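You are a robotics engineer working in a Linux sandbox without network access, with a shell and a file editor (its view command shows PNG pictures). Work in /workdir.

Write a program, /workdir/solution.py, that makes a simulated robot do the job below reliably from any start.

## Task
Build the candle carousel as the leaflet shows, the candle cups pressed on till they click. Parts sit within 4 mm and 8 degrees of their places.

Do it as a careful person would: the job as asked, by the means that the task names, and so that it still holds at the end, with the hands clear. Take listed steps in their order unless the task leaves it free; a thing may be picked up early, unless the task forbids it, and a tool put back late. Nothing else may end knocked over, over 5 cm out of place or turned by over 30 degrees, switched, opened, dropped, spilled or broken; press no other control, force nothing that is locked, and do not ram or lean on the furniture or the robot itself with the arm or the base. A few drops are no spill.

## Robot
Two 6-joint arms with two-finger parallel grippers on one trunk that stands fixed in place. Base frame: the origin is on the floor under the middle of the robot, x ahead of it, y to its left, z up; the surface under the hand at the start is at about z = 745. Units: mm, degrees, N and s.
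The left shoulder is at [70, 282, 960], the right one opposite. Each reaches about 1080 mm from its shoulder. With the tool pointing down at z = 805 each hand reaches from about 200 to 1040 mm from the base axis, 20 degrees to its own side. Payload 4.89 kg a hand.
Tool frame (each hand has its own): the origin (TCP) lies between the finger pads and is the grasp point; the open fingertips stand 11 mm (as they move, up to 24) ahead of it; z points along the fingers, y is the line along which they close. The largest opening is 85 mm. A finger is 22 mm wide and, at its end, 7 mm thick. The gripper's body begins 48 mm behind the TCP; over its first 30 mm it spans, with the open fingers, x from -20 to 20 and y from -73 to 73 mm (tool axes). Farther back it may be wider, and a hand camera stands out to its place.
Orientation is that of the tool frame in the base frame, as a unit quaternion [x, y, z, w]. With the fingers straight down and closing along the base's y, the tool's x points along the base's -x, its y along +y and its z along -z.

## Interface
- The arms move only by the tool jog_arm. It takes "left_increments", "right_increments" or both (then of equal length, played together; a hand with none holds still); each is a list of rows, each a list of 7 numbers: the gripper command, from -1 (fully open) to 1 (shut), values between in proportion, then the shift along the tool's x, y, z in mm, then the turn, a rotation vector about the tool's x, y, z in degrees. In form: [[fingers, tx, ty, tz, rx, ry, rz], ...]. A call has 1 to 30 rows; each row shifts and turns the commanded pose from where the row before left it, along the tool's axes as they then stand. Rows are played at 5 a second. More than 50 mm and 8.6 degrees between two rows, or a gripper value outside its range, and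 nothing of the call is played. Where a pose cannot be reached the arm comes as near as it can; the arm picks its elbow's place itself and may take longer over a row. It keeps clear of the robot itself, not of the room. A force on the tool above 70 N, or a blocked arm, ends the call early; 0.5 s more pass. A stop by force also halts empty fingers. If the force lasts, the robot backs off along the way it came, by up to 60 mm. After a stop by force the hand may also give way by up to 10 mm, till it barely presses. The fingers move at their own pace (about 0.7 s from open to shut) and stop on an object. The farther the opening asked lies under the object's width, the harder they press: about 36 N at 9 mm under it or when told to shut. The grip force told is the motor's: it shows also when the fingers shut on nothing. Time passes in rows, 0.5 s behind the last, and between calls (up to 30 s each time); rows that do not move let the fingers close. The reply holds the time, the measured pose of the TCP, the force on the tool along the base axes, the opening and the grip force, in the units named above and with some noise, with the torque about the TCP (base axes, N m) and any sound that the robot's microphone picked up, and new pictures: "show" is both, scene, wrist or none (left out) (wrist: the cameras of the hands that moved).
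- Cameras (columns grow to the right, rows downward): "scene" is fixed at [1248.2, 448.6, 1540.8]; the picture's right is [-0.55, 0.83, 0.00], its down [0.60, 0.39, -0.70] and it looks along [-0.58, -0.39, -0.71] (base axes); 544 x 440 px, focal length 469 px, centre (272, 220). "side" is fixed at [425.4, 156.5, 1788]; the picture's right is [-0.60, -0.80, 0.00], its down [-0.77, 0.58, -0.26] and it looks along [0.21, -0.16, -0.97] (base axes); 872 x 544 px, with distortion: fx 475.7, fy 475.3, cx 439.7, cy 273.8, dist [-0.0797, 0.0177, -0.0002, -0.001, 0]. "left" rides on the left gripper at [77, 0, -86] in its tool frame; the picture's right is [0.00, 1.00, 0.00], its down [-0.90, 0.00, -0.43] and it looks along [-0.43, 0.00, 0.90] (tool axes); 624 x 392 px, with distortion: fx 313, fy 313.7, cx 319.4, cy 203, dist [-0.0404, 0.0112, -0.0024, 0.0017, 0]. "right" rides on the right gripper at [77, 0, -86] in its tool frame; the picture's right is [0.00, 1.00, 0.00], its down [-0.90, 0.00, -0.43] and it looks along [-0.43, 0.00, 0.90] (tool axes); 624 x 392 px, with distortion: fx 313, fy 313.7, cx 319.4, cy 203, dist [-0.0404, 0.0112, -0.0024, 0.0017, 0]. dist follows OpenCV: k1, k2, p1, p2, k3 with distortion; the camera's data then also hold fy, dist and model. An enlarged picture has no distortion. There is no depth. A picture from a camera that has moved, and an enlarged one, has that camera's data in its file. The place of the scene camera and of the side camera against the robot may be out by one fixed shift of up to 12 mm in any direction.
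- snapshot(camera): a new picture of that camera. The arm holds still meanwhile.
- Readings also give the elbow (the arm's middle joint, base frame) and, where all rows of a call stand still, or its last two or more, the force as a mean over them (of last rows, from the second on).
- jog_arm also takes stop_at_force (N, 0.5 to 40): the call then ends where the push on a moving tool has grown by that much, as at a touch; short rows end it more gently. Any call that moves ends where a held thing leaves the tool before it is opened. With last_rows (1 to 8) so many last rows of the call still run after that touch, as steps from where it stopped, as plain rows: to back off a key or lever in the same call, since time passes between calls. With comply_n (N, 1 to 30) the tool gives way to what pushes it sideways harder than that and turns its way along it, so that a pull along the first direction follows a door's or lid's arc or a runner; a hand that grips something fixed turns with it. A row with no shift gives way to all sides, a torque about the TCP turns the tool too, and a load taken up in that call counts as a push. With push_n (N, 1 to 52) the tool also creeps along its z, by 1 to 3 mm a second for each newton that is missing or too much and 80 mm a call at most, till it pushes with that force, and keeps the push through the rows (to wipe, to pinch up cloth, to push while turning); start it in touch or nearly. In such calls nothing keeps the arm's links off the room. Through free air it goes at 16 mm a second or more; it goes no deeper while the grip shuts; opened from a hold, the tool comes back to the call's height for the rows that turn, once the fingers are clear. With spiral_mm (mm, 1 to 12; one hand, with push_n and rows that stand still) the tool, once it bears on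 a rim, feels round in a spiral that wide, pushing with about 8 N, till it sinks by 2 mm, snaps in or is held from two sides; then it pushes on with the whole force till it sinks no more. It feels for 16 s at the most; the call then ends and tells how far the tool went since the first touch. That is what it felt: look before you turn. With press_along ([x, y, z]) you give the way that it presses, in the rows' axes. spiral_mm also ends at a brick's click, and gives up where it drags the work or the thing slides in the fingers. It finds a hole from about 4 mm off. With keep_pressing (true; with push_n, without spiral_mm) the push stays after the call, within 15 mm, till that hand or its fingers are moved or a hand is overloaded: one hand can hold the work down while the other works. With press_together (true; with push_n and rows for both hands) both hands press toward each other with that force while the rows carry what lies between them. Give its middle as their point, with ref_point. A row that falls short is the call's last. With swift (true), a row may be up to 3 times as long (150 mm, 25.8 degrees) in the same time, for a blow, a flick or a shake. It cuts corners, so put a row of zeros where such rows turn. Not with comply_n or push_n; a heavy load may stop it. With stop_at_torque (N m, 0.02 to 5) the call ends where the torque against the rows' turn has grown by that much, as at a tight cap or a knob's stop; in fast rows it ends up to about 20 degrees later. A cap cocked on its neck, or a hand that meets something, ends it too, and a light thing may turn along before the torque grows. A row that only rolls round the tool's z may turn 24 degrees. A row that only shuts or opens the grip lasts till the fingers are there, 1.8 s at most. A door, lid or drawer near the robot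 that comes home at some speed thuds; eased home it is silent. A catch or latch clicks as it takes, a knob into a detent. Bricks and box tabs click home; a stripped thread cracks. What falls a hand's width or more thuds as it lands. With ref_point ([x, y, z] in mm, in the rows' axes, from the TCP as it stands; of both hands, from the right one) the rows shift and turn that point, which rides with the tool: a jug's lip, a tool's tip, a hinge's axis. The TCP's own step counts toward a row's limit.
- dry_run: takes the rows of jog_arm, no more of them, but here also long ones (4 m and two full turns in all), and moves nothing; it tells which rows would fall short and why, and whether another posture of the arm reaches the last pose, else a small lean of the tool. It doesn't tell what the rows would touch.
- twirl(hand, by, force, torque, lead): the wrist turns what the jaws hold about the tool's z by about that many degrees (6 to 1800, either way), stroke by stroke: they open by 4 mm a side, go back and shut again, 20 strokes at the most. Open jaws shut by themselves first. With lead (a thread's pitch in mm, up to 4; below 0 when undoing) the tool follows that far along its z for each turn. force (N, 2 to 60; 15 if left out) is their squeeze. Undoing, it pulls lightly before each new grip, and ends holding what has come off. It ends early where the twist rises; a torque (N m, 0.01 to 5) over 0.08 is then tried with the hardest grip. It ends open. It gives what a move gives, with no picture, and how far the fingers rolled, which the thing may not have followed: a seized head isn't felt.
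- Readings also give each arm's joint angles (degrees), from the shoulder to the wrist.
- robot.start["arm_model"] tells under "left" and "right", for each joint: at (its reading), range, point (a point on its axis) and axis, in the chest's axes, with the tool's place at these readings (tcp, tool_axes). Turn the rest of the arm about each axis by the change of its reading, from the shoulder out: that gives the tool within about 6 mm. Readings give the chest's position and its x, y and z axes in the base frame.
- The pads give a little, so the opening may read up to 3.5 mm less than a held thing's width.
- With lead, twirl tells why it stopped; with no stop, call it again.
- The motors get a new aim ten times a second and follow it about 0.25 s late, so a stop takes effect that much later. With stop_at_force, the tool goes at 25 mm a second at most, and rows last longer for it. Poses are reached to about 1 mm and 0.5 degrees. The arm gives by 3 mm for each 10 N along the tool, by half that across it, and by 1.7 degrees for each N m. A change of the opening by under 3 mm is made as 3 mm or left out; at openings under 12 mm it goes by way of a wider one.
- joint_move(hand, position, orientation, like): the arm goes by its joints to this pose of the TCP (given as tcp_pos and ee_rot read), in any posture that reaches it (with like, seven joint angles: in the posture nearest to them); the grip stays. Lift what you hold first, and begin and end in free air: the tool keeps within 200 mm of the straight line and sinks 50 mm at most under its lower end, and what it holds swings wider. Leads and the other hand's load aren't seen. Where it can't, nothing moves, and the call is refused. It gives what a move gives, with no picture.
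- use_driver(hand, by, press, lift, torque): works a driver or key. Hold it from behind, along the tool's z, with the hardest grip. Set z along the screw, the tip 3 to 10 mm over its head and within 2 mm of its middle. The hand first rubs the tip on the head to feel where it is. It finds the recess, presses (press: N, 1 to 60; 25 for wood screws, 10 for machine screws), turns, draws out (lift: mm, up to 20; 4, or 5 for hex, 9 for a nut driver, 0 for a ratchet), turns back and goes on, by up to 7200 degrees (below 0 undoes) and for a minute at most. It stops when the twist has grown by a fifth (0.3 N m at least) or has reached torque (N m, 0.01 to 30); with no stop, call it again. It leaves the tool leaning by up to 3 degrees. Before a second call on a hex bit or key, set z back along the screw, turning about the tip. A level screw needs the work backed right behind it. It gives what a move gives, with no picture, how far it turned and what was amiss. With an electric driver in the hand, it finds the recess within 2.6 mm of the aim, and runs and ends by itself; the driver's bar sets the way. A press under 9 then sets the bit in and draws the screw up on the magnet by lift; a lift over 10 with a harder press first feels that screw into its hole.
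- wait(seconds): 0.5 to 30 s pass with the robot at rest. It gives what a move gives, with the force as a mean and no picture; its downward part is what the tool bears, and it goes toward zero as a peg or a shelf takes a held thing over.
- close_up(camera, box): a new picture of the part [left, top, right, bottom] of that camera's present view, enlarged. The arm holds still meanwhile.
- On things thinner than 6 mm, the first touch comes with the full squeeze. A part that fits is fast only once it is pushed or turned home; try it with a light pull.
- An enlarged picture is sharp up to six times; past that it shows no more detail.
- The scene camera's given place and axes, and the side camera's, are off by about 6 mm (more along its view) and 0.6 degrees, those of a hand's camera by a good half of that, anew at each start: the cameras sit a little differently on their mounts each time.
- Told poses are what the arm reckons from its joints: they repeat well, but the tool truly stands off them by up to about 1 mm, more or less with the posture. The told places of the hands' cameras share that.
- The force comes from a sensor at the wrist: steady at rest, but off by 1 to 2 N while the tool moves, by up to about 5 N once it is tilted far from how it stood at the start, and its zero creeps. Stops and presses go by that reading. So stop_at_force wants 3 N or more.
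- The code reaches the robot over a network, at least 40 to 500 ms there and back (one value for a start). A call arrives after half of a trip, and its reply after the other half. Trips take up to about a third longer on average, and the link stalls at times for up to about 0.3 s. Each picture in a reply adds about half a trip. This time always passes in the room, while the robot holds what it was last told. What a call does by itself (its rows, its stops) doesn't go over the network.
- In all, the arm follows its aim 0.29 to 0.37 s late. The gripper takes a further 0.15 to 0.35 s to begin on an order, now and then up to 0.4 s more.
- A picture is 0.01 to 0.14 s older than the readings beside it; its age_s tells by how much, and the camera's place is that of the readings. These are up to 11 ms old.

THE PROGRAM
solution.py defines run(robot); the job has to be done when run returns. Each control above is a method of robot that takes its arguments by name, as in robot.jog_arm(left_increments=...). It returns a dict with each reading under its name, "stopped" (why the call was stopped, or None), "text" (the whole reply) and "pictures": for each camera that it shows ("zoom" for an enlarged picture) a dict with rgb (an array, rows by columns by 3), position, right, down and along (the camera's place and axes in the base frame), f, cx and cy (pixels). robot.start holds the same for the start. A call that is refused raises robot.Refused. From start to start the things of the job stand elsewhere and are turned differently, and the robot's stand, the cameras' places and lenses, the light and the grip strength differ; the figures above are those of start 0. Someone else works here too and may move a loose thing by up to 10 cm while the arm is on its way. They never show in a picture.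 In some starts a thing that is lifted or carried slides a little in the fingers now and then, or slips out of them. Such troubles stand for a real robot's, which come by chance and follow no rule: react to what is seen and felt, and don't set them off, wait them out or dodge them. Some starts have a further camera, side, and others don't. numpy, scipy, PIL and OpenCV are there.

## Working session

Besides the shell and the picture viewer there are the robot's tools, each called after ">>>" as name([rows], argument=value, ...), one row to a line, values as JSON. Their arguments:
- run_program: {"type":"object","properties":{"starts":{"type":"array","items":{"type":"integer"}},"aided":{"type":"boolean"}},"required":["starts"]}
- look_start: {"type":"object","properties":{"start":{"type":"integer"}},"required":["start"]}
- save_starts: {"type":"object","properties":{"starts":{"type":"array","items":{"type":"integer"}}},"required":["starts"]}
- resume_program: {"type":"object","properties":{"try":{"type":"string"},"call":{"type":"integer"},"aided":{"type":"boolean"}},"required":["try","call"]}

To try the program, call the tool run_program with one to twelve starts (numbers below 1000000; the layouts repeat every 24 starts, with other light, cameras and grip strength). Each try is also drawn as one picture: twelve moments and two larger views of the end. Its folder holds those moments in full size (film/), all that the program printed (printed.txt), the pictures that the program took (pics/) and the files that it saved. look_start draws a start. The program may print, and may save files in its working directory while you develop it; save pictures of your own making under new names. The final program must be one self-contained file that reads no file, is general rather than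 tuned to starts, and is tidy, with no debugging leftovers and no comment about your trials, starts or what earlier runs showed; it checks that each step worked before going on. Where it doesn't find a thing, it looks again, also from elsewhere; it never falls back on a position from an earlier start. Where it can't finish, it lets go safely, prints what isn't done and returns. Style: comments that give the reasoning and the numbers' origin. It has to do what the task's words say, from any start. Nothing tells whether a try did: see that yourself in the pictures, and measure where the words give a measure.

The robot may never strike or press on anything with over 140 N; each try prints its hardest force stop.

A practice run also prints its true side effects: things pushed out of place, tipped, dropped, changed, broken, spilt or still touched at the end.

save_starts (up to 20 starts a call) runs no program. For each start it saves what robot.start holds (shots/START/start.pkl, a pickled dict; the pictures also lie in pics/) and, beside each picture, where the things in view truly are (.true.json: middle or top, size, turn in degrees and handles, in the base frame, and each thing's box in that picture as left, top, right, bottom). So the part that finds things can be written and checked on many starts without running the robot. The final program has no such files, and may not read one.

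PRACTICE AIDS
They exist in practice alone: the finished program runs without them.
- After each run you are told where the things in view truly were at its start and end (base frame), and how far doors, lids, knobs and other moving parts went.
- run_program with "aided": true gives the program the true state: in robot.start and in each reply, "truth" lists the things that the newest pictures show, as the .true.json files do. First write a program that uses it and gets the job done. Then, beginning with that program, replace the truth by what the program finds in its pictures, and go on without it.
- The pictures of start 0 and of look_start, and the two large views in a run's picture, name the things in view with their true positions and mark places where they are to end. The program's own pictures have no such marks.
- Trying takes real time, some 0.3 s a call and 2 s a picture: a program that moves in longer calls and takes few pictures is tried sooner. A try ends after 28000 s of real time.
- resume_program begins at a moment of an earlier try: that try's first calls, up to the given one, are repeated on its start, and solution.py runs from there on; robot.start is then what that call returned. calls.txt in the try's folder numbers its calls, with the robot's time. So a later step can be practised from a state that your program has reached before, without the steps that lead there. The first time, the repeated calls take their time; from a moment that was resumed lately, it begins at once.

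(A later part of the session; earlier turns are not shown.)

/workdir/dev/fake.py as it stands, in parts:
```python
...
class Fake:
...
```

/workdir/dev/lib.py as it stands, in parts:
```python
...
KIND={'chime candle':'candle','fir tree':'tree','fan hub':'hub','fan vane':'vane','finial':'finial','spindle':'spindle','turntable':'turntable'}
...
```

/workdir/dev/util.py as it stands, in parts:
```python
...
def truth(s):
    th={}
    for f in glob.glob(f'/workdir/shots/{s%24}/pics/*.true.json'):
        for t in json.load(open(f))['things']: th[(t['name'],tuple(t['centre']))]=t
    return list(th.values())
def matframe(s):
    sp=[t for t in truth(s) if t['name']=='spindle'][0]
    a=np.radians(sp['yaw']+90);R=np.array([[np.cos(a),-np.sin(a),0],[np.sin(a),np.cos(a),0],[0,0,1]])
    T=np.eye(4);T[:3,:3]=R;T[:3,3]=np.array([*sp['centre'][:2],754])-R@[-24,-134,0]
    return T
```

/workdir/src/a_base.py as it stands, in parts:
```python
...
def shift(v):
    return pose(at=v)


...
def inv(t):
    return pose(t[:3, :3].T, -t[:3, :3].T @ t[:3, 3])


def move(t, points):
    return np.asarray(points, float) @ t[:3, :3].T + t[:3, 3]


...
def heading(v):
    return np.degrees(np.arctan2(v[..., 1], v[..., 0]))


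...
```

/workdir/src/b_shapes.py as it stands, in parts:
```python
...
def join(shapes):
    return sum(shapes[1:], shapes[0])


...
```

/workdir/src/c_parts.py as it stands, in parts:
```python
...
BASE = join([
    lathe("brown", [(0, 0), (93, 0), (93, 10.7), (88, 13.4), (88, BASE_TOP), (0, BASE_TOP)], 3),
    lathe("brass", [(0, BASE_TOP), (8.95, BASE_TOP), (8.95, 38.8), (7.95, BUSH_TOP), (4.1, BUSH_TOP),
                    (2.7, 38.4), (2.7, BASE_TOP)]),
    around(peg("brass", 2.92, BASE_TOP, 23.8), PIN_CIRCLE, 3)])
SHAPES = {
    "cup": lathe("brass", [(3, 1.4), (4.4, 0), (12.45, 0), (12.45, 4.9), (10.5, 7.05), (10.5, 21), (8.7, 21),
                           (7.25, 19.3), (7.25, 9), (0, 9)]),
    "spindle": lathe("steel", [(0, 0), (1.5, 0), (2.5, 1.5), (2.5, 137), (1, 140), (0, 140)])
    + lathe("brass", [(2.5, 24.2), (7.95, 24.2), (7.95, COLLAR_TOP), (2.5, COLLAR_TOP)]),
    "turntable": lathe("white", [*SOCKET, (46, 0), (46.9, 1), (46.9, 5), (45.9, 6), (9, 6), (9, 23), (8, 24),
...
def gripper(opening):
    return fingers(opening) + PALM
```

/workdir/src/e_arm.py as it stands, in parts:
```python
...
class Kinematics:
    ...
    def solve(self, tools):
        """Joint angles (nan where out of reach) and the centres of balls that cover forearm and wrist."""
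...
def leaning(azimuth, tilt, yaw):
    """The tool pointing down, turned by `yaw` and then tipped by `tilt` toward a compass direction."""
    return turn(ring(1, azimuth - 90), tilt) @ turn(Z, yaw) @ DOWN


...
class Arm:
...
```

```bash
cd /workdir && for f in build lib x4 fake xlib t8 t9 x3; do echo "#### $f"; cat dev/$f.py; done; cat tab.py; ls runs
```

```text
#### build
import sys,glob
src=''.join(open(f).read() for f in sorted(glob.glob('/workdir/src/*.py')))
for f in sys.argv[1:]: src+='\n\n'+open(f).read()
open('/workdir/solution.py','w').write(src)
#### lib
import sys,os,pickle,glob,time
sys.path.insert(0,'/workdir');sys.path.insert(0,'/workdir/dev')
for _f in sorted(glob.glob('/workdir/src/*.py')):
    exec(compile(open(_f).read(),_f,'exec'),globals())
from mont import mont
from util import truth,matframe
np.set_printoptions(precision=2,suppress=True,linewidth=170)
def overlay(view,items,crop=None,blockers=(),k=1,gamma=0.7):
    im=(255*(view.rgb[...,::-1]/255.)**gamma).astype(np.uint8)
    if k!=1: im=cv2.resize(im,None,fx=k,fy=k,interpolation=cv2.INTER_CUBIC)
    im=np.ascontiguousarray(im)
    for shape,t in items:
        e,w=visible_edges(shape,t,view,blockers)
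        if not len(e): continue
        a=view.project(move(t,e[:,:3]-0.3*e[:,3:6]));b=view.project(move(t,e[:,:3]+0.3*e[:,3:6]))
        for p,q,ww in zip(a,b,w):
            cv2.line(im,tuple((((p+.5)*k-.5)*16).astype(int).tolist()),tuple((((q+.5)*k-.5)*16).astype(int).tolist()),(0,255,255) if ww==1 else (255,0,255),1,cv2.LINE_AA,4)
    return im
def undist(p):
    if p.get('dist') is None or not np.any(p['dist']): return p
    K=np.array([[p['f'],0,p['cx']],[0,p.get('fy',p['f']),p['cy']],[0,0,1.]]);K2=K.copy();K2[1,1]=p['f']
    return {**p,'rgb':cv2.undistort(p['rgb'],K,np.array(p['dist']),None,K2),'dist':None}
def mkview(d):
    c=d['told'];v=View(dict(rgb=d['rgb'],position=c[:3,3],right=c[:3,0],down=c[:3,1],along=c[:3,2],f=d['f'],cx=d['centre'][0],cy=d['centre'][1]));v.camera=d['camera'];return v
def getshape(k): return BASE if k=='base' else SHAPES[k]
def unpack(x):
    if isinstance(x,dict) and 'rgb' in x:
        v=mkview(x);v.tool=x['tool'];v.blockers=[(fingers(round(x.get('opening',0))),v.tool)] if v.tool is not None else [];return v
    if isinstance(x,list): return [unpack(y) for y in x]
    return x
def load(run): return {k:unpack(v) for k,v in pickle.load(open(glob.glob(f'/workdir/runs/*{run}/dump.pkl')[-1],'rb')).items()}
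def recal(D):
    for h in ('left','right'):
        if ('cal',h) in D:
            vs,own,m,b=D['cal',h]
            for v in vs: v.camera=v.told
            m1,b1=fit_mount(D['mat']@BASE_ON_MAT,vs)
            for v in D['leaf']+sum(D['tiles'],[]):
                if np.allclose(v.told@m,v.camera,atol=1e-6): v.camera=v.told@m1
            D['cal',h]=(vs,own,m1,b1);D['base']=b1
    return D
KIND={'chime candle':'candle','fir tree':'tree','fan hub':'hub','fan vane':'vane','finial':'finial','spindle':'spindle','turntable':'turntable'}
RUNS=[96,100,102,106,110,111,113,114,117]
def scene(s):
    D=recal(load(f'start{s}'));vs=sum(D['tiles'],[]);T=matframe(s)
    mat=shift([*D['base'][:2,3],754.4])@turn(Z,heading(T[:3,0]))@inv(BASE_ON_MAT)
    room=Room([],mat);room.parts.append(Thing('base',BASE,D['base']));room.leaflet=find_leaflet(D['leaf'],mat)
    for h in ('left','right'):
        if ('cal',h) in D:
            tint=mat_tint(D['cal',h][0],mat,room.blockers())
            for v in vs+D['cal',h][0]:
                if np.allclose(v.told@D['cal',h][2],v.camera,atol=1e-6): v.tint=tint
    return room,vs,D
def tcentre(kind,t): return move(t,SHAPES[kind].middle-[0,0,3*(kind=='candle')])
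def compare(s,found):
    tr=truth(s);out=[]
    for o in tr:
        k=KIND[o['name']];c=[f for f in found if f.kind==k];f=min(c,key=lambda f:norm(tcentre(k,f.pose)-o['centre']),default=None)
        d=norm(tcentre(k,f.pose)-o['centre']) if f is not None else 999
        if d>10: out.append(f"MISSING {k} {o['centre']} tilt {o['tilt']}");continue
        tilt=angle_between(f.pose[:3,2],Z);dt=min(abs(tilt-o['tilt']),abs(180-tilt-o['tilt']) if k=='vane' else 999)
        if d>2.5 or dt>5 or f.edges<.65: out.append(f"poor {k} d {d:.1f} tilt {tilt:.0f}/{o['tilt']} e {f.edges:.2f} c {f.colour:.2f}")
    out.append('cups '+' '.join(f"({angle_between(f.pose[:3,2],Z):.0f}deg z{f.centre[2]:.0f} e{f.edges:.2f} c{f.colour:.2f})" for f in found if f.kind=='cup'))
    return out
#### x4
class Trouble(Exception):
    pass
class Job:
    def __init__(self, robot):
        self.robot = robot
        self.arms = [Arm(robot, name) for name in ("left", "right")]
        views = {name: whole_view(p) for name, p in robot.start["pictures"].items()}
        mat = find_mat(list(views.values()))
        mat = fit(MAT + BASE.placed(BASE_ON_MAT), mat, [views["left"], views["right"]], belief((10, 10, 1), (0.1, 0.1, 1.5)), 15)
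        self.room = Room(self.arms, mat)
        self.base = Thing("base", BASE, mat @ BASE_ON_MAT)
        self.room.parts.append(self.base)
        self.active = None
    def travel(self, arm, goal, opening):
        t0=time.time()
        path = self.room.route(arm, goal, max(opening, arm.opening))
        if path is None:
            log('no route',arm.name,P(goal));return False
        ok=arm.jog(path, opening)
        log('travel',arm.name,len(path),'rows',ok,'%.1fs'%(time.time()-t0))
        if not ok: st(arm,'STOP')
        return ok
    def park(self, arm):
        toward = heading(self.room.mat[:3, 3] - arm.kin.shoulder)
        for reach, turned, height in itertools.product((370, 430, 500), (0.3, 0.6, 1), (1080, 1020)):
            goal = shift(arm.kin.shoulder * [1, 1, 0] + ring(reach, turned * toward, height)) @ leaning(0, 0, turned * toward)
            if self.travel(arm, goal, arm.asked):
                return
    def use(self, arm):
        if self.active is not arm and self.active: self.park(self.active)
        self.active = arm
    def bearing(self, arm, point):
        return heading(point - arm.kin.shoulder)
    def calibrate(self, arm):
        self.use(arm)
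        points = move(self.base.pose, BASE.corners[::4])
        az = self.bearing(arm, self.base.centre)
        views = []
        for swerve, tilt, roll in ((0, 30, 0), (0, 10, 90), (0, 15, 170), (0, 0, 0), (0, 10, -90), (0,30,-110)):
            t0=time.time()
            tools=self.room.outlooks(arm, points, [leaning(az, tilt, az - roll)], 1, 0, [self.base])
            log('outlook',tilt,roll,[P(t) for t in tools],'%.1f'%(time.time()-t0))
            for tool in tools:
                if self.travel(arm, tool, 0):
                    views.append(arm.look(move(self.base.pose, BASE.corners * 1.1)))
        if len(views)<3: return False
        own=[]
        t0=time.time()
        arm.mount, self.base.pose = fit_mount(self.base.pose, views)
        log('mount',arm.name,P(arm.mount),'base',P(self.base.pose),'sup %.2f'%support(BASE,self.base.pose,views),'%.1f'%(time.time()-t0))
        DUMP['cal',arm.name]=(views,own,arm.mount,self.base.pose)
        return True
    def views_of(self,arm,points,count,distances,tilts=(0,15,30)):
        az=self.bearing(arm,points.mean(0))
        t0=time.time()
        tools=self.room.outlooks(arm,points,[leaning(az,t,heading(self.room.mat[:3,0])) for t in tilts],count,0,[],distances)
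        log('outlooks',len(tools),'%.1f'%(time.time()-t0))
        return [arm.look(points) for tool in sorted(tools,key=lambda t:norm(t[:3,3]-arm.aim[:3,3])) if self.travel(arm,tool,0)]
import time
DUMP={}
def run(robot):
    job=Job(robot);mat=job.room.mat
    for a in job.arms: job.park(a)
    tiles=[move(mat,np.array(corners(np.linspace(-85,85,4),np.linspace(-140,140,4),(0,30)))+[x,y,0]) for y in (-390,-140,110,360) for x in (-130,10,150)]
    good=[a for a in job.arms if norm((job.base.centre-a.kin.shoulder)[:2])<950]
    DUMP['tiles']=[];DUMP['mat']=mat
    for a in good:
        if not job.calibrate(a): continue
        if 'leaf' not in DUMP:
            pts=move(mat,corners(np.linspace(180,400,3),np.linspace(-300,300,5),(0,220)))
            DUMP['leaf']=job.views_of(a,pts,3,(450,550),(30,15))
            lf=find_leaflet(DUMP['leaf'],mat);log('leaflet',lf and move(inv(mat),lf.corners)[:,1].min());job.room.leaflet=lf or job.room.leaflet
        mine=[t for t in tiles if min(good,key=lambda b:norm(t.mean(0)-b.kin.shoulder)) is a]
        for t in mine: DUMP['tiles'].append(job.views_of(a,t,2,(300,380)))
    job.park(job.active)
    def pack(x):
        if isinstance(x,View): return dict(rgb=x.rgb,camera=x.camera,told=x.told,f=x.f,centre=x.centre,tool=x.tool,opening=getattr(x,'opening',0))
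        if isinstance(x,(list,tuple)): return [pack(y) for y in x]
        return x
    pickle.dump({k:pack(v) for k,v in DUMP.items()},open('dump.pkl','wb'))
#### fake
# a kinematic stand-in for the robot: no pictures worth anything
from lib import *
class Fake:
    class Refused(Exception): pass
    def __init__(s,n):
        s.start=pickle.load(open(f'/workdir/shots/{n}/start.pkl','rb'));s.r=dict(s.start);s.r['stopped']=None;s.r['text']='';s.rows=0
    def jog_arm(s,**k):
        for h in ('left','right'):
            if h+'_increments' in k:
                t=pose(Rotation.from_quat(s.r[h+'_ee_rot']).as_matrix(),s.r[h+'_tcp_pos'])
                for r in k[h+'_increments']:
                    assert norm(np.array(r[1:4]))<=50 and norm(np.array(r[4:]))<=8.6,r
                    t=t@pose(cv2.Rodrigues(np.radians(r[4:]))[0],r[1:4]);s.rows+=1
                s.r[h+'_ee_rot']=Rotation.from_matrix(t[:3,:3]).as_quat();s.r[h+'_tcp_pos']=t[:3,3];s.r[h+'_grip_width']=(1-r[0])*42.5
        return s.r
    def close_up(s,camera,box):
        t=pose(Rotation.from_quat(s.r[camera+'_ee_rot']).as_matrix(),s.r[camera+'_tcp_pos'])@CAMERA
        return {**s.r,'pictures':{'zoom':dict(rgb=np.full((388,624,3),99,np.uint8),position=t[:3,3],right=t[:3,0],down=t[:3,1],along=t[:3,2],f=600,cx=312,cy=194)}}
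if __name__=='__main__':
    os.chdir('/workdir/tmp')
    for f in sys.argv[2:]: exec(compile(open('/workdir/dev/'+f).read(),f,'exec'),globals())
    r=Fake(int(sys.argv[1]));t0=time.time();run(r);print('rows',r.rows,time.time()-t0);print(open('log.txt').read())
#### xlib
import pickle
np.set_printoptions(precision=2,suppress=True,linewidth=170)
LOG=open('log.txt','w');VIEWS=[]
def log(*a): print(*a,file=LOG,flush=True)
DOWN=pose(np.diag([-1.,1,-1]))
def P(t): return f"{t[:3,3]} {np.degrees(rotvec(t))}"
def st(a,tag):
    extra=[l for l in a.text.split('\n') if not l.startswith(('left_','right_','chest','clock','left joints','right joints'))];extra=[l[:60] for l in extra]
    log(tag,a.at[:3,3],'F',a.force,'w',a.opening,'sq',a.squeeze,'|',' / '.join(extra))
def cube(c,r): return np.array(c)+r*np.array(corners((-1,1),(-1,1),(-1,1)))
def hop(a,goal,z=960,opening=None):
    u=a.aim.copy();u[2,3]=max(z,u[2,3]);w=goal.copy();w[2,3]=max(z,w[2,3])
    if not a.jog(between(a.aim,u)+between(u,w)+between(w,goal),opening): st(a,'HOP STOP')
def views(a,pts,tool,offs=((-30,-60,-80),(-30,60,-80),(0,0,-70)),z=0):
    out=[]
    for k,o in enumerate(offs):
        g=tool@shift(o)
        hop(a,g,z if k==0 else 0)
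        out.append(a.look(pts))
    return out
def keep(tag,vs,items):
    for v in vs: v.slopes={}
    VIEWS.append((tag,[dict(rgb=v.rgb,camera=v.camera,told=v.told,f=v.f,centre=v.centre) for v in vs],items));pickle.dump(VIEWS,open('views.pkl','wb'))
def measure(a,kind,guess,tool,z=0,prior=(5,(2,2,10)),reach=4,**k):
    S=BASE if kind=='base' else SHAPES[kind]
    vs=views(a,move(guess,S.corners)+0,tool,z=z,**k);t=fit(S,guess,vs,belief(*prior),reach)
    log('fit',kind,P(t),'sup %.2f'%support(S,t,vs));keep('m'+kind,vs,[(kind,t)]);return t
def inhand(a,kind,h):
    S=SHAPES[kind];g=a.at@h;v=a.look(move(g,cube(S.middle,0)[:1]*0+S.corners));t=fit(S,g,[v],belief((.7,.5,.7),(1,2,2),a.at),2)
    log('inhand',kind,'d',offset(inv(a.at)@t,h)*[1,1,1,57.3,57.3,57.3],'sup %.2f'%support(S,t,[v]));keep('h'+kind,[v],[(kind,t)]);return inv(a.at)@t
def pick(a,kind,t,tool,width,lift=40):
    a.grip(width+14);hop(a,shift(25*Z)@tool,0);a.go(tool,5,stop_at_force=8);st(a,'at grasp')
    h=inv(a.at)@t;a.grip(0);st(a,'shut');a.go(shift(lift*Z)@tool,10);st(a,'lifted');return h
def lower(a,h,seat,above,over=2,force=6,err=(0,0,0)):
    g=shift(err)@seat@inv(h);a.go(shift(above*Z)@g,10);st(a,'over');a.go(shift(-over*Z)@g,3,stop_at_force=force)
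    st(a,'lowered');log('   part vs seat',offset(a.at@h,seat)*[1,1,1,57.3,57.3,57.3])
def press(a,h,seat,n,rows=5,**k):
    a.jog([a.aim]*rows,push_n=n,press_along=(-a.aim[2,:3]).tolist(),**k);st(a,f'push {n} {k}');log('   part vs seat',offset(a.at@h,seat)*[1,1,1,57.3,57.3,57.3])
def mounts(L,R):
    L.mount=pose(cv2.Rodrigues(np.radians([-.25,.08,-.28]))[0],[1.58,-.43,-.09]);R.mount=pose(cv2.Rodrigues(np.radians([.24,.36,.27]))[0],[-.39,3.97,.96])

class Resumed:
    def __init__(s,robot,start):
        s.r=robot;s.start={**pickle.load(open(f'/workdir/shots/{start}/start.pkl','rb')),**{k:v for k,v in robot.start.items() if k!='pictures'}}
    def __getattr__(s,k): return getattr(s.r,k)
def tilted(az,tilt): return turn(Z,az)@turn(Y,-tilt)@DOWN
def tru(a,name):
    o=a.robot.close_up(camera='scene',box=[0,0,544,440])
    for t in o['truth']['things'] if isinstance(o['truth'],dict) else o['truth']:
        if any(n in t['name'] for n in name) and abs(t['centre'][0]-810)<120 and abs(t['centre'][1]+8)<120: log('   truth',t['name'],t['centre'],t['yaw'],t['tilt'])
def guard(a,h,seat,n,depth=15,step=2):
    a.go(shift(-depth*Z)@a.aim,step,stop_at_force=n);st(a,f'guard {n}');log('   part vs seat',offset(a.at@h,seat)*[1,1,1,57.3,57.3,57.3])
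def release(a,w):
    a.grip(w);st(a,'open');a.go(shift(45*Z)@a.aim,10)
#### t8
from lib import *
for s in map(int,sys.argv[1:]):
    room,vs,D=scene(s);t0=time.time();F=Finder(room,vs)
    t=room.mat@shift([-25,-135,0]);sp=F.refine('spindle',t,F.best_views(t[:3,3]+40*Z));room.parts.append(Thing('spindle',SHAPES['spindle'],sp.pose));F=Finder(room,vs)
    allof=[];ex=F.explain
    def spy(k,seed):
        r=ex(k,seed);allof.extend(r);return r
    F.explain=spy
    found=F.find({k:n for k,n in KIT.items() if k!='spindle'},(-195,-530,-5),(260,500,30))
    false=[x for x in allof if not any(overlap(SHAPES[x.kind],x.pose,SHAPES[f.kind],f.pose,5) for f in found)];false=sorted(false,key=lambda x:-x.score)[:3]
    print('==',s,len(found)+1,'%.1fs'%(time.time()-t0),'spindle %.2f %.2f'%(sp.edges,sp.colour),'min score %.2f'%min(f.score for f in found),'false',[(x.kind,x.centre.round().tolist(),round(x.edges,2),round(x.colour,2)) for x in false]);print('\n'.join('   '+x for x in compare(s,found+[sp]) if not x.startswith('poor')))
#### t9
from lib import *
def crop(v,items,p,r=45,px=260):
    k=px/(2*r*v.scale(p));c=((v.project(p)+.5)*k).astype(int);im=overlay(v,items,k=k);im=cv2.copyMakeBorder(im,px,px,px,px,0);return im[c[1]+px//2:c[1]+px*3//2,c[0]+px//2:c[0]+px*3//2]
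if __name__=='__main__':
  ims=[];lab=[]
  for a in sys.argv[1:]:
    s,kind,*p=a.split(',');p=np.array(p,float);room,vs,D=scene(int(s));F=Finder(room,vs);l=move(inv(room.mat),p)
    seeds=list(F.seeds(TELLING_PAINT[kind],l-[40,40,50],l+[40,40,20]));print(a,'seeds',[(x-p).round() for x in seeds])
    ss=[x for seed in seeds[:2] for x in F.explain([kind],seed)]
    for x in ss: print('   ',x.centre-p,'tilt %.0f e %.2f c %.2f'%(angle_between(x.pose[:3,2],Z),x.edges,x.colour),bool(x),[overlap(SHAPES[kind],x.pose,*o,1) for o in F.known].count(True))
    b=max(ss,key=lambda x:x.score,default=None)
    for v in F.best_views(p)[:3]:
        ims.append(crop(v,[(SHAPES[kind],b.pose)] if b is not None else [],p));lab.append(a[:9])
        e=F.evidence(v);pp=coloured_skin(SHAPES[kind])[1];e.at(pp,p[None]);m=e.maps[pp][...,0];w=mkview(dict(rgb=np.repeat(cv2.resize(np.uint8(127+127*m),tuple(v.size.tolist()))[...,None],3,2),told=v.told,camera=v.camera,f=v.f,centre=v.centre));ims.append(crop(w,[],p));lab.append('')
    while len(ims)%6: ims.append(ims[-1]*0);lab.append('')
  mont(ims,6,'/workdir/tmp/a.png',None,lab)
#### x3
def spin(kind,t,vs,period):
    S=SHAPES[kind];t=fit(S,t,vs,belief((4,4,2),(2,2,.1)),3)
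    c=[t@turn(Z,a) for a in np.arange(0,period,2.5)];t=max(c,key=lambda t:support(S,t,vs,slack=1))
    t=fit(S,t,vs,belief(2,2),1.5);log('spin',kind,P(t),'sup %.2f'%support(S,t,vs));keep('s'+kind,vs,[(kind,t)]);return t
def seatit(R,h,seat,above):
    lower(R,h,seat,above,over=8,force=5);guard(R,h,seat,12)
    R.go(shift(3*Z)@R.aim,1);st(R,'pull');guard(R,h,seat,5)
def run(robot):
    robot=Resumed(robot,48)
    L,R=Arm(robot,'left'),Arm(robot,'right');mounts(L,R);R.mount[1,3]-=.8
    R.grip(36)
    tool=shift([797,-388,800])@DOWN
    c=measure(R,'tree',shift([797,-388,754.5]),tool,z=980,offs=((-30,0,-80),(-30,60,-80),(0,0,-70)))
    tool=shift(c[:3,3]+(13+fingertip(22))*Z)@DOWN
    h=pick(R,'tree',c,tool,22,80);h=inhand(R,'tree',h)
    tt=shift([810,-6,800])
    vs=views(R,move(tt,SHAPES['turntable'].corners),shift([830,-10,900])@DOWN,z=1000,offs=((-10,-50,-80),(-10,50,-80),(-40,0,-80)))
    for v in vs: v.blockers.append((SHAPES['tree'],v.blockers[0][1]@h))
    tt=spin('turntable',tt,vs,120)
    a=min((0,120,240),key=lambda a:abs(wrap(heading(tt[:3,0])+a-240)));az=heading(tt[:3,0])+a
    seat=tt@turn(Z,a)@shift([33,0,6])@turn(Z,180)
    hop(R,shift(30*Z)@seat@inv(h),1000);h=inhand(R,'tree',h)
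    seatit(R,h,seat,13);release(R,34);tru(R,('tree','turn','spin'))
    hop(R,shift([700,-200,1000])@DOWN,1000)
    # hub
    hb=shift([649,-320.8,754.2])@turn(Z,28.8)
    hb=measure(R,'hub',hb,shift([660,-320,810])@DOWN,z=1000,reach=2,offs=((-30,-20,-80),(-30,60,-80),(0,0,-70)))
    tool=shift(hb[:3,3]+(9+fingertip(20))*Z)@DOWN
    h=pick(R,'hub',hb,tool,20,60);h=inhand(R,'hub',h)
    s=shift([810,-6,772]);S=SHAPES['spindle']
    vs=views(R,move(s,S.corners),shift([810,-6,980])@DOWN,z=1000,offs=((-110,-50,-20),(-110,50,-20),(-90,0,-20)))
    for v in vs: v.blockers.append((SHAPES['hub'],v.blockers[0][1]@h))
    top=lathe('steel',[(0,60),(2.5,60),(2.5,137),(1,140),(0,140)])
    s=fit(top,s,vs,belief(3,1),3);log('spindle',P(s),support(top,s,vs));keep('sp',vs,[('spindle',s)])
    seat=shift(move(s,[0,0,140])-18*Z)@turn(Z,heading(hb[:3,0]))
    hop(R,shift(30*Z)@seat@inv(h),0);h=inhand(R,'hub',h)
    seatit(R,h,seat,23);seat=R.at@h;release(R,32);tru(R,('hub','turn','spin'))
    hop(R,shift([700,-200,1020])@DOWN,1020)
    # vane
    v=shift([880,-301,760])@turn(Z,-59)@turn(X,-27)@shift([-29,0,-7.5])
    v=measure(R,'vane',v,shift([870,-280,800])@DOWN,z=1000,prior=(5,10),offs=((-30,-20,-80),(-30,60,-80),(0,0,-70)))
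    tool=v@shift([0,0,6.5+fingertip(11)])@DOWN
    R.grip(22);hop(R,tool@shift(-30*Z),0);R.go(tool,5,stop_at_force=8);st(R,'at grasp');h=inv(R.at)@v;R.grip(0);st(R,'shut');R.go(shift(40*Z)@R.aim,10)
    h=inhand(R,'vane',h)
    vs=views(R,move(seat,SHAPES['hub'].corners),shift([830,-6,960])@DOWN,z=1020,offs=((-30,-50,-60),(-30,50,-60),(-50,0,-60)))
    for v in vs: v.blockers.append((SHAPES['vane'],v.blockers[0][1]@h))
    hb=spin('hub',seat,vs,60)
    a=min(range(0,360,60),key=lambda a:abs(wrap(heading(hb[:3,0])+a+70)))
    seat=hb@turn(Z,a)@shift([37,0,6])
    hop(R,shift(30*Z)@seat@inv(h),1000);h=inhand(R,'vane',h)
    seatit(R,h,seat,16);release(R,22);tru(R,('hub','vane','spin'))
    hop(R,shift([700,-200,1020])@DOWN,1020)
    # finial
    tool=shift([886.9,-166.9,790])@DOWN
    c=measure(R,'finial',shift([886.9,-166.9,754.3]),tool,z=980)
    tool=shift(c[:3,3]+(3+fingertip(18))*Z)@turn(Z,90)@DOWN
    h=pick(R,'finial',c,tool,18,80);h=inhand(R,'finial',h)
    vs=views(R,move(hb,SHAPES['hub'].corners),shift([830,-6,960])@DOWN,z=1020,offs=((-30,-50,-60),(-30,50,-60),(-50,0,-60)))
    for v in vs: v.blockers.append((SHAPES['finial'],v.blockers[0][1]@h))
    hb=spin('hub',hb,vs,60)
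    seat=hb@shift([0,0,24]);seat=seat@turn(Z,-90-heading(seat[:3,0]))
    hop(R,shift(30*Z)@seat@inv(h),1000);h=inhand(R,'finial',h)
    seatit(R,h,seat,13);release(R,30);tru(R,('hub','vane','spin','finial','turn','tree'))
    vs=views(R,move(hb,SHAPES['hub'].corners),shift([830,-6,960])@DOWN,z=1020,offs=((-30,-50,-60),(-30,50,-60),(-50,0,-60)));hb=spin('hub',hb,vs,60)
import json,glob,pickle,sys
for s in map(int,sys.argv[1:]):
    th={}
    for f in glob.glob(f'shots/{s}/pics/*.true.json'):
        d=json.load(open(f))
        for k in d:
            if k not in('time_s','things'): print('KEY',k)
        for t in d['things']:
            th[(t['name'],tuple(t['centre']))]=t
    st=pickle.load(open(f'shots/{s}/start.pkl','rb'))
    print('== start',s,st['left_tcp_pos'],st['right_tcp_pos'],st['chest position'],st['chest axes'],st['pictures']['left']['f'],st['pictures']['left']['rgb'].shape,st['pictures']['right']['f'])
    for k in sorted(th):
        t=th[k]; print('  ',t['name'],t['centre'],t['size'],t['yaw'],t['tilt'],{a:b for a,b in t.items() if a not in('name','centre','size','yaw','tilt','box','foot_top_z')})
002_start1
004_start0
005_start0
006_start0
006_start1
006_start5
007_start0
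008_start14
008_start48
009_start48
010_start48
011_start48
012_start100
012_start102
012_start96
013_start106
013_start110
013_start111
013_start113
013_start114
013_start117
```

View /workdir/start0/pics/000_scene.png

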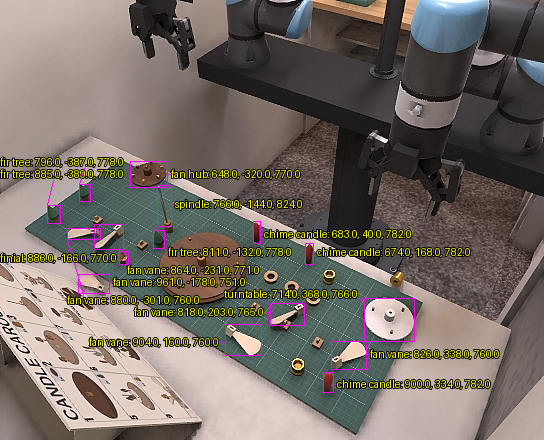

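```bash
cd /workdir && cat dev/util.py mont.py; ls shots; ls tmp | head -50; ls runs/004_start0 runs/002_start1 | head -40; python3 - <<'E'
import sys
sys.path.insert(0,'dev')
from lib import *
for s in range(24):
    try: tr=truth(s)
    except Exception as e: print(s,e);continue
    T=matframe(s)
    print(s,'mat',T[:2,3].round(),round(heading(T[:3,0])),' '.join(f"{KIND[o['name']][:2]}({move(inv(T),o['centre'])[0]:.0f},{move(inv(T),o['centre'])[1]:.0f},z{o['centre'][2]-754:.0f},t{o['tilt']:.0f})" for o in tr if (o['tilt']>4 and not (KIND[o['name']]=='vane' and 25<o['tilt']<29))))
E
```

```text
import json,glob,pickle,numpy as np
def truth(s):
    th={}
    for f in glob.glob(f'/workdir/shots/{s%24}/pics/*.true.json'):
        for t in json.load(open(f))['things']: th[(t['name'],tuple(t['centre']))]=t
    return list(th.values())
def matframe(s):
    sp=[t for t in truth(s) if t['name']=='spindle'][0]
    a=np.radians(sp['yaw']+90);R=np.array([[np.cos(a),-np.sin(a),0],[np.sin(a),np.cos(a),0],[0,0,1]])
    T=np.eye(4);T[:3,:3]=R;T[:3,3]=np.array([*sp['centre'][:2],754])-R@[-24,-134,0]
    return T
import sys,cv2,numpy as np
def mont(ims,cols,out,w=None,labels=None):
    ims=[cv2.imread(i) if isinstance(i,str) else i for i in ims]
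    if w: ims=[cv2.resize(i,(w,int(i.shape[0]*w/i.shape[1])),interpolation=cv2.INTER_AREA if w<i.shape[1] else cv2.INTER_CUBIC) for i in ims]
    H=max(i.shape[0] for i in ims);W=max(i.shape[1] for i in ims)
    rows=(len(ims)+cols-1)//cols
    o=np.zeros((rows*H,cols*W,3),np.uint8)
    for k,i in enumerate(ims):
        r,c=divmod(k,cols);o[r*H:r*H+i.shape[0],c*W:c*W+i.shape[1]]=i
        if labels: cv2.putText(o,str(labels[k]),(c*W+3,r*H+14),0,0.5,(0,255,255),1)
    cv2.imwrite(out,o)
if __name__=='__main__':
    out,cols,w=sys.argv[1],int(sys.argv[2]),int(sys.argv[3])
    import os
    mont(sys.argv[4:],cols,out,w or None,[f.split('/')[1][:14]+' '+os.path.basename(f)[:-4] for f in sys.argv[4:]])
0
1
10
11
12
13
14
15
16
17
18
19
2
20
21
22
23
24
25
26
27
28
29
3
30
31
4
48
49
5
50
51
6
7
8
9
M48.pkl
a.png
b.png
col.pkl
dump.pkl
found100.pkl
found102.pkl
found106.pkl
found110.pkl
found111.pkl
found113.pkl
found114.pkl
found117.pkl
found96.pkl
leaf.png
log.txt
m1.png
m2.png
runs/002_start1:
pics

runs/004_start0:
calls.txt
film
film.png
pics
printed.txt
solution.py
0 mat [790. -10.] 0 va(28,213,z11,t14) va(171,-168,z-3,t154)
1 mat [790. -10.] 0 va(72,-170,z10,t54)
2 mat [790. -60.] 0 va(165,261,z3,t29)
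3 mat [790. -10.] 0 va(41,137,z12,t23) va(153,327,z3,t33) va(-98,-423,z4,t12)
4 mat [ 790. -110.] 0 va(11,-421,z3,t30)
5 mat [790. -10.] 0 ca(183,314,z-2,t90)
6 mat [ 623. -495.] -45 va(-150,56,z6,t90) va(-20,144,z11,t25) va(88,214,z11,t30) va(161,-285,z2,t90)
7 mat [790. -10.] 0 ca(-182,203,z-2,t90) va(129,-163,z5,t31)
8 mat [790. -10.] 0 va(-158,-220,z3,t17)
9 mat [790. -10.] 0 tr(-106,-464,z1,t103) va(-19,185,z11,t30) va(81,-152,z11,t18) va(43,-312,z7,t33)
10 mat [790. -10.] 0 ca(-183,333,z-2,t90)
11 mat [790. -10.] 0 va(-90,420,z6,t90) va(-129,164,z5,t33) va(58,-158,z10,t11) va(131,-226,z5,t34)
12 mat [790. -10.] 0 hu(-47,-426,z15,t11) va(-144,230,z3,t40)
13 mat [790. -60.] 0 va(151,-222,z6,t90)
14 mat [790. -10.] 0 tr(181,-53,z2,t90) va(22,154,z8,t50) va(37,-228,z12,t21) fi(185,-277,z0,t88)
15 mat [790. -10.] 0 tr(209,-250,z1,t103) va(-34,210,z11,t90) va(67,-405,z5,t32) va(-154,-229,z4,t16) va(71,-305,z8,t6)
16 mat [790. -10.] 0 tr(201,-308,z1,t103) va(-143,-27,z3,t30) va(-139,-262,z4,t38)
17 mat [790. -10.] 0 va(-162,139,z2,t90)
18 mat [790. -10.] 0 hu(-36,-423,z16,t12) va(75,273,z11,t19) va(167,265,z2,t90) va(58,-165,z8,t7) va(180,-286,z2,t90)
19 mat [790. -10.] 0 va(-75,156,z11,t29) va(159,215,z0,t57)
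20 mat [790. -10.] 0 ca(178,-34,z4,t76) tr(-31,-466,z1,t103)
21 mat [790. -10.] 0 ca(184,96,z-2,t90) va(-16,175,z11,t32) va(-44,274,z10,t67) va(29,-267,z8,t7)
22 mat [790. -10.] 0 
23 mat [790. -60.] 0 ca(183,241,z-2,t90) va(166,303,z-1,t48)
```

View /workdir/tmp/leaf.png

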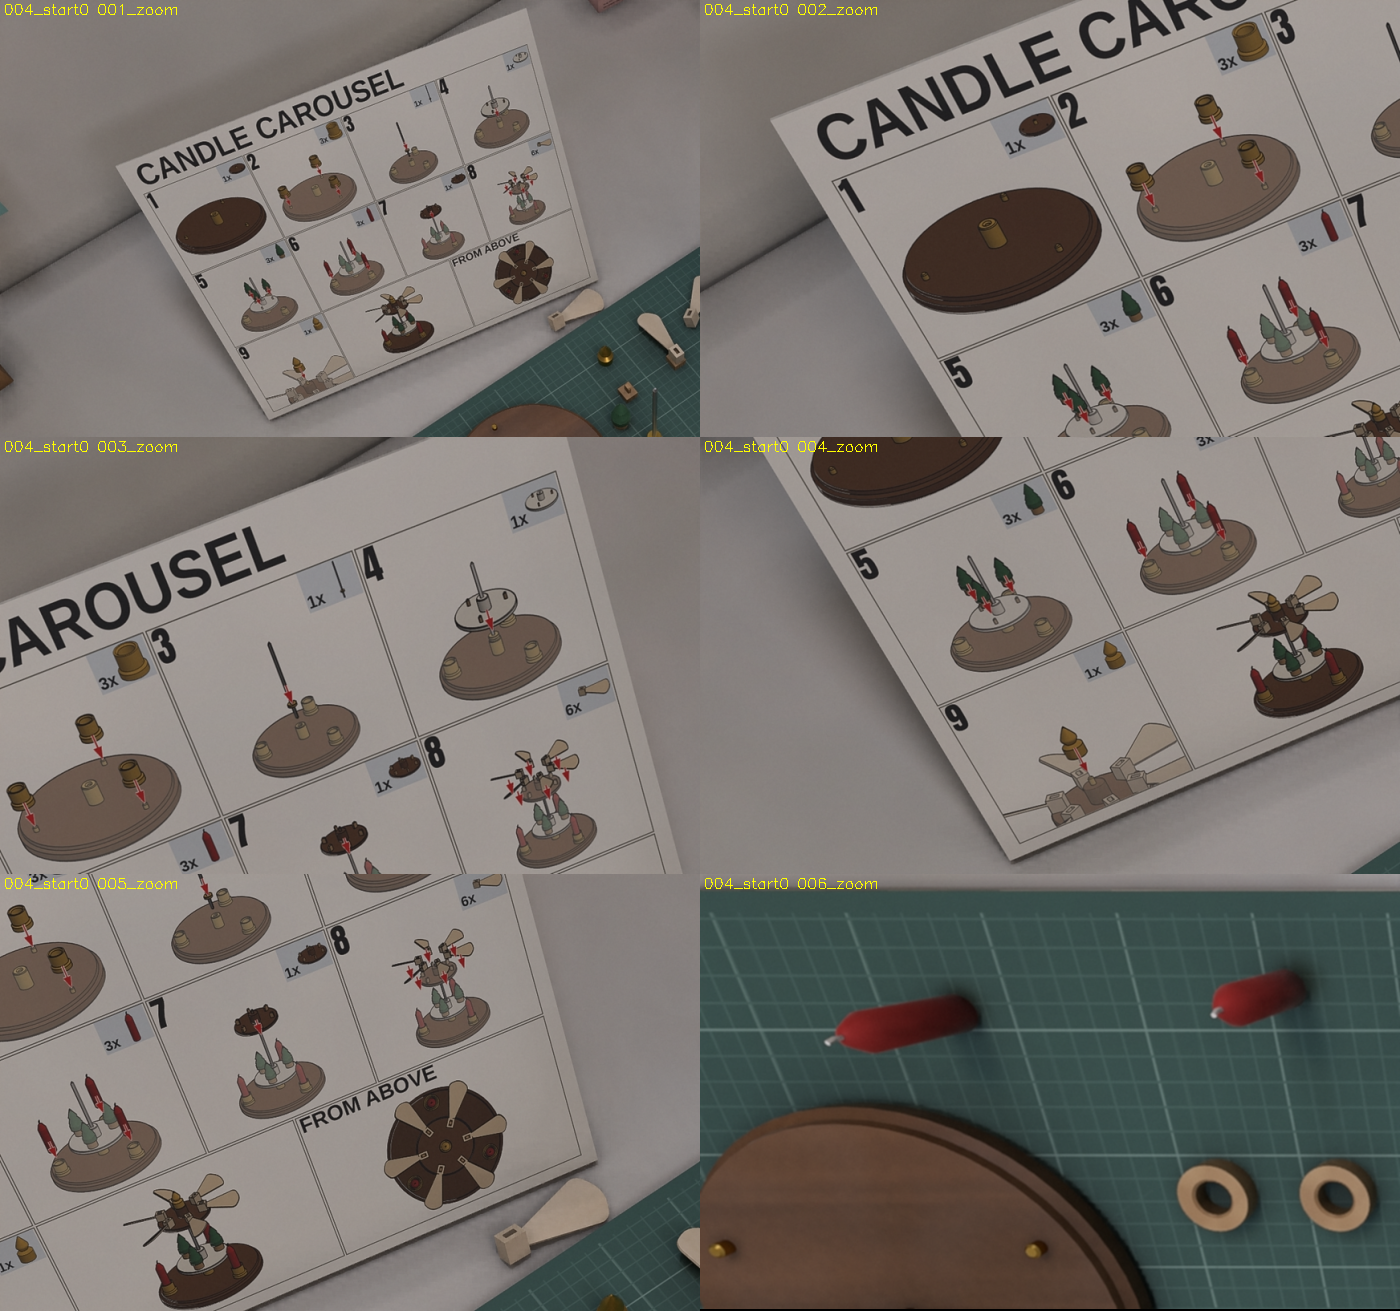

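View /workdir/runs/011_start48/film.png

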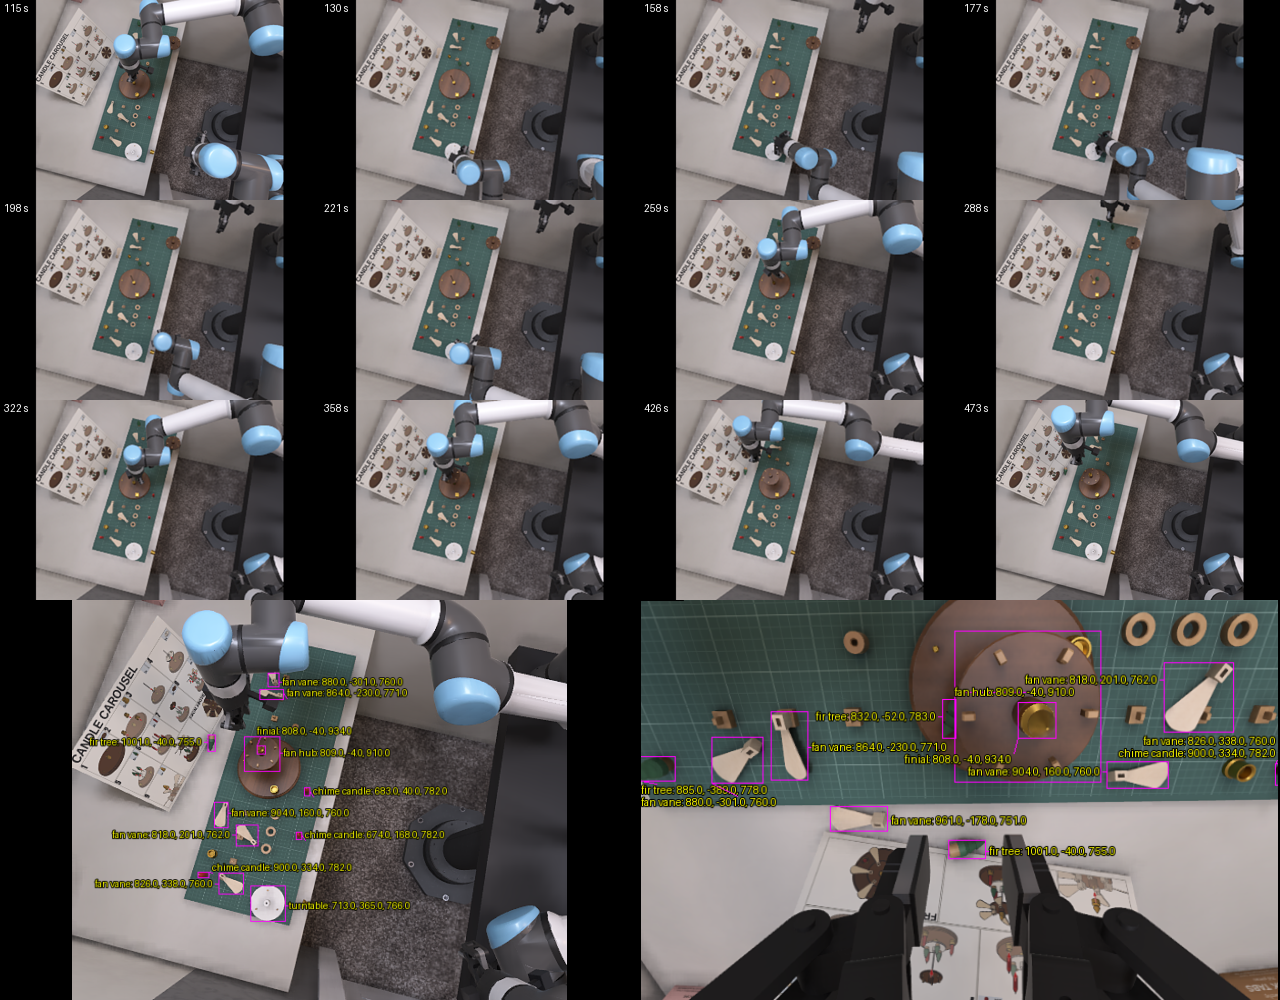

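```bash
cd /workdir && python3 - <<'E'
import sys
sys.path.insert(0,'dev')
from lib import *
from fake import Fake
for s in (0,6):
  r=Fake(s)
  for h in ('left','right'):
    a=Arm(r,h);k=a.kin;print(h,k.limits.tolist(),k.shoulder,k.hand,k.aside,k.upper,k.fore,k.link)
for tilt in (0,30,60,90,110):
    print(tilt,k.solve((shift([700,-100,910])@leaning(20,tilt,20))[None])[0])
print({k:(len(v.points),len(v.planes),len(v.corners)) for k,v in SHAPES.items()},len(gripper(30).points),len(gripper(30).planes),len(gripper(30).corners),len(BASE.points))
E
grep -h -i -E "stop|heard|left the" runs/0{08,09,10,11}_*/log.txt runs/0{08,09,10,11}_*/printed.txt | cut -c1-260 | sed 's/.*| *//' | sort | uniq -c | sort -rn | head -20; grep -h -B1 -A1 -i snap runs/*/log.txt | cut -c1-220 | head -12; tail -5 runs/011_start48/calls.txt | cut -c1-300
```

```text
left [[-170.0, 170.0], [-95.0, 112.0], [2.0, 164.0], [-66.0, 273.0], [-170.0, 170.0], [-175.0, 175.0]] [ 59.9 420.  960. ] 242.0806726536307 -133.9481825551916 424.9669991825804 391.959531523766 100.0359130269068
right [[-170.0, 170.0], [-95.0, 112.0], [2.0, 164.0], [-66.0, 273.0], [-170.0, 170.0], [-175.0, 175.0]] [  59.9 -420.   960. ] 242.0989802065231 134.0251288985202 425.0557374235786 392.0758799474613 100.00045398965722
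left [[-170.0, 170.0], [-95.0, 112.0], [2.0, 164.0], [-66.0, 273.0], [-170.0, 170.0], [-175.0, 175.0]] [ 59.73 420.02 959.9 ] 242.0206387596496 -133.9560518037331 424.99634255487433 391.97211407466534 99.99679793856377
right [[-170.0, 170.0], [-95.0, 112.0], [2.0, 164.0], [-66.0, 273.0], [-170.0, 170.0], [-175.0, 175.0]] [  60.07 -419.98  959.9 ] 241.98799805278736 133.9797101314939 425.0175510305955 391.9692314576458 100.0114497492928
0 [[ 15.75  34.93  78.57 113.51  90.    -4.24]]
30 [[ 14.87  28.57 103.66 162.13  87.45  -4.44]]
60 [[ 13.95  38.14 114.98 212.99  84.78  -3.03]]
90 [[ 13.52  57.33 108.05 255.39  83.54  -0.01]]
110 [[ 13.72  69.32  94.63 274.06  84.12   2.13]]
{'cup': (585, 78, 147), 'spindle': (596, 104, 160), 'turntable': (2157, 286, 832), 'tree': (719, 182, 289), 'candle': (419, 104, 107), 'hub': (2630, 242, 551), 'vane': (860, 20, 55), 'finial': (411, 130, 231)} 2247 90 89 3205
     25 hardest press of base, trunk or arm so far: 33 N / stops so far: 2
     22 stops so far: 1
      4 stopped stopped in row 9 (right hand): the arm was blocked (forearm on something outside); the commanded pose is now the measured one
      3 hardest press of base, trunk or arm so far: 33 N / stops so far: 2 / stopped in row 5 (right hand): the force on the tool changed
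      2 stops so far: 1 / stopped in row 8 (left hand): the force on the tool changed 
      2 stops so far: 1 / stopped in row 6 (right hand): the force on the tool changed
      2 stops so far: 1 / stopped in row 6 (left hand): the force on the tool changed 
      2 stops so far: 1 / stopped in row 5 (left hand): the force on the tool changed 
      2 stopped stopped in row 8 (left hand): the arm was blocked (forearm on something outside); the commanded pose is now the measured one
      2 stopped stopped in row 3 (right hand): the arm was blocked; the commanded pose is now the measured one
      2 hardest press of base, trunk or arm so far: 33 N / stops so far: 2 / stopped in row 6 (right hand): the force on the tool changed
      1 the left forearm leant on something, up to 69 N / stops so far: 1 / stopped in row 5 (left hand): the arm was blocked (forearm o
      1 the left forearm leant on something, up to 5 N / stops so far: 1
      1 the left forearm leant on something, up to 12 N / stops so far: 1
      1 stops so far: 1 / stopped in row 8 (right hand): the force on the tool changed
      1 stops so far: 1 / stopped in row 5 (right hand): the force on the tool changed
      1 stopped stopped in row 9 (left hand): the force on the tool passed its limit at 74 N (the readings are from after the stop) (hand on the other arm); the commanded pose is now the measured one
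      1 stopped stopped in row 9 (left hand): the arm was blocked; the commanded pose is now the measured one
      1 stopped stopped in row 8 (left hand): the arm was blocked; the commanded pose is now the measured one
      1 stopped stopped in row 8 (left hand): the arm was blocked (hand on something outside); the commanded pose is now the measured one
   part vs seat [ 0.    0.4   3.05  0.13  0.16 -0.06]
push 30 {} [773.3  53.3 803.2] F [-6.1  5.2 28.2] w 20.8 sq 40.9 | left joints allow a turn about the tool's z of: [190.0, -150.0] / heard: snap
   part vs seat [ 0.59  0.13 -0.85  0.01 -0.18 -0.18]
281 468.8 s close_up
282 470.3 s jog_arm
283 470.6 s close_up
284 472.0 s jog_arm
285 472.3 s close_upgrep: runs/008_*/log.txt: No such file or directory
```

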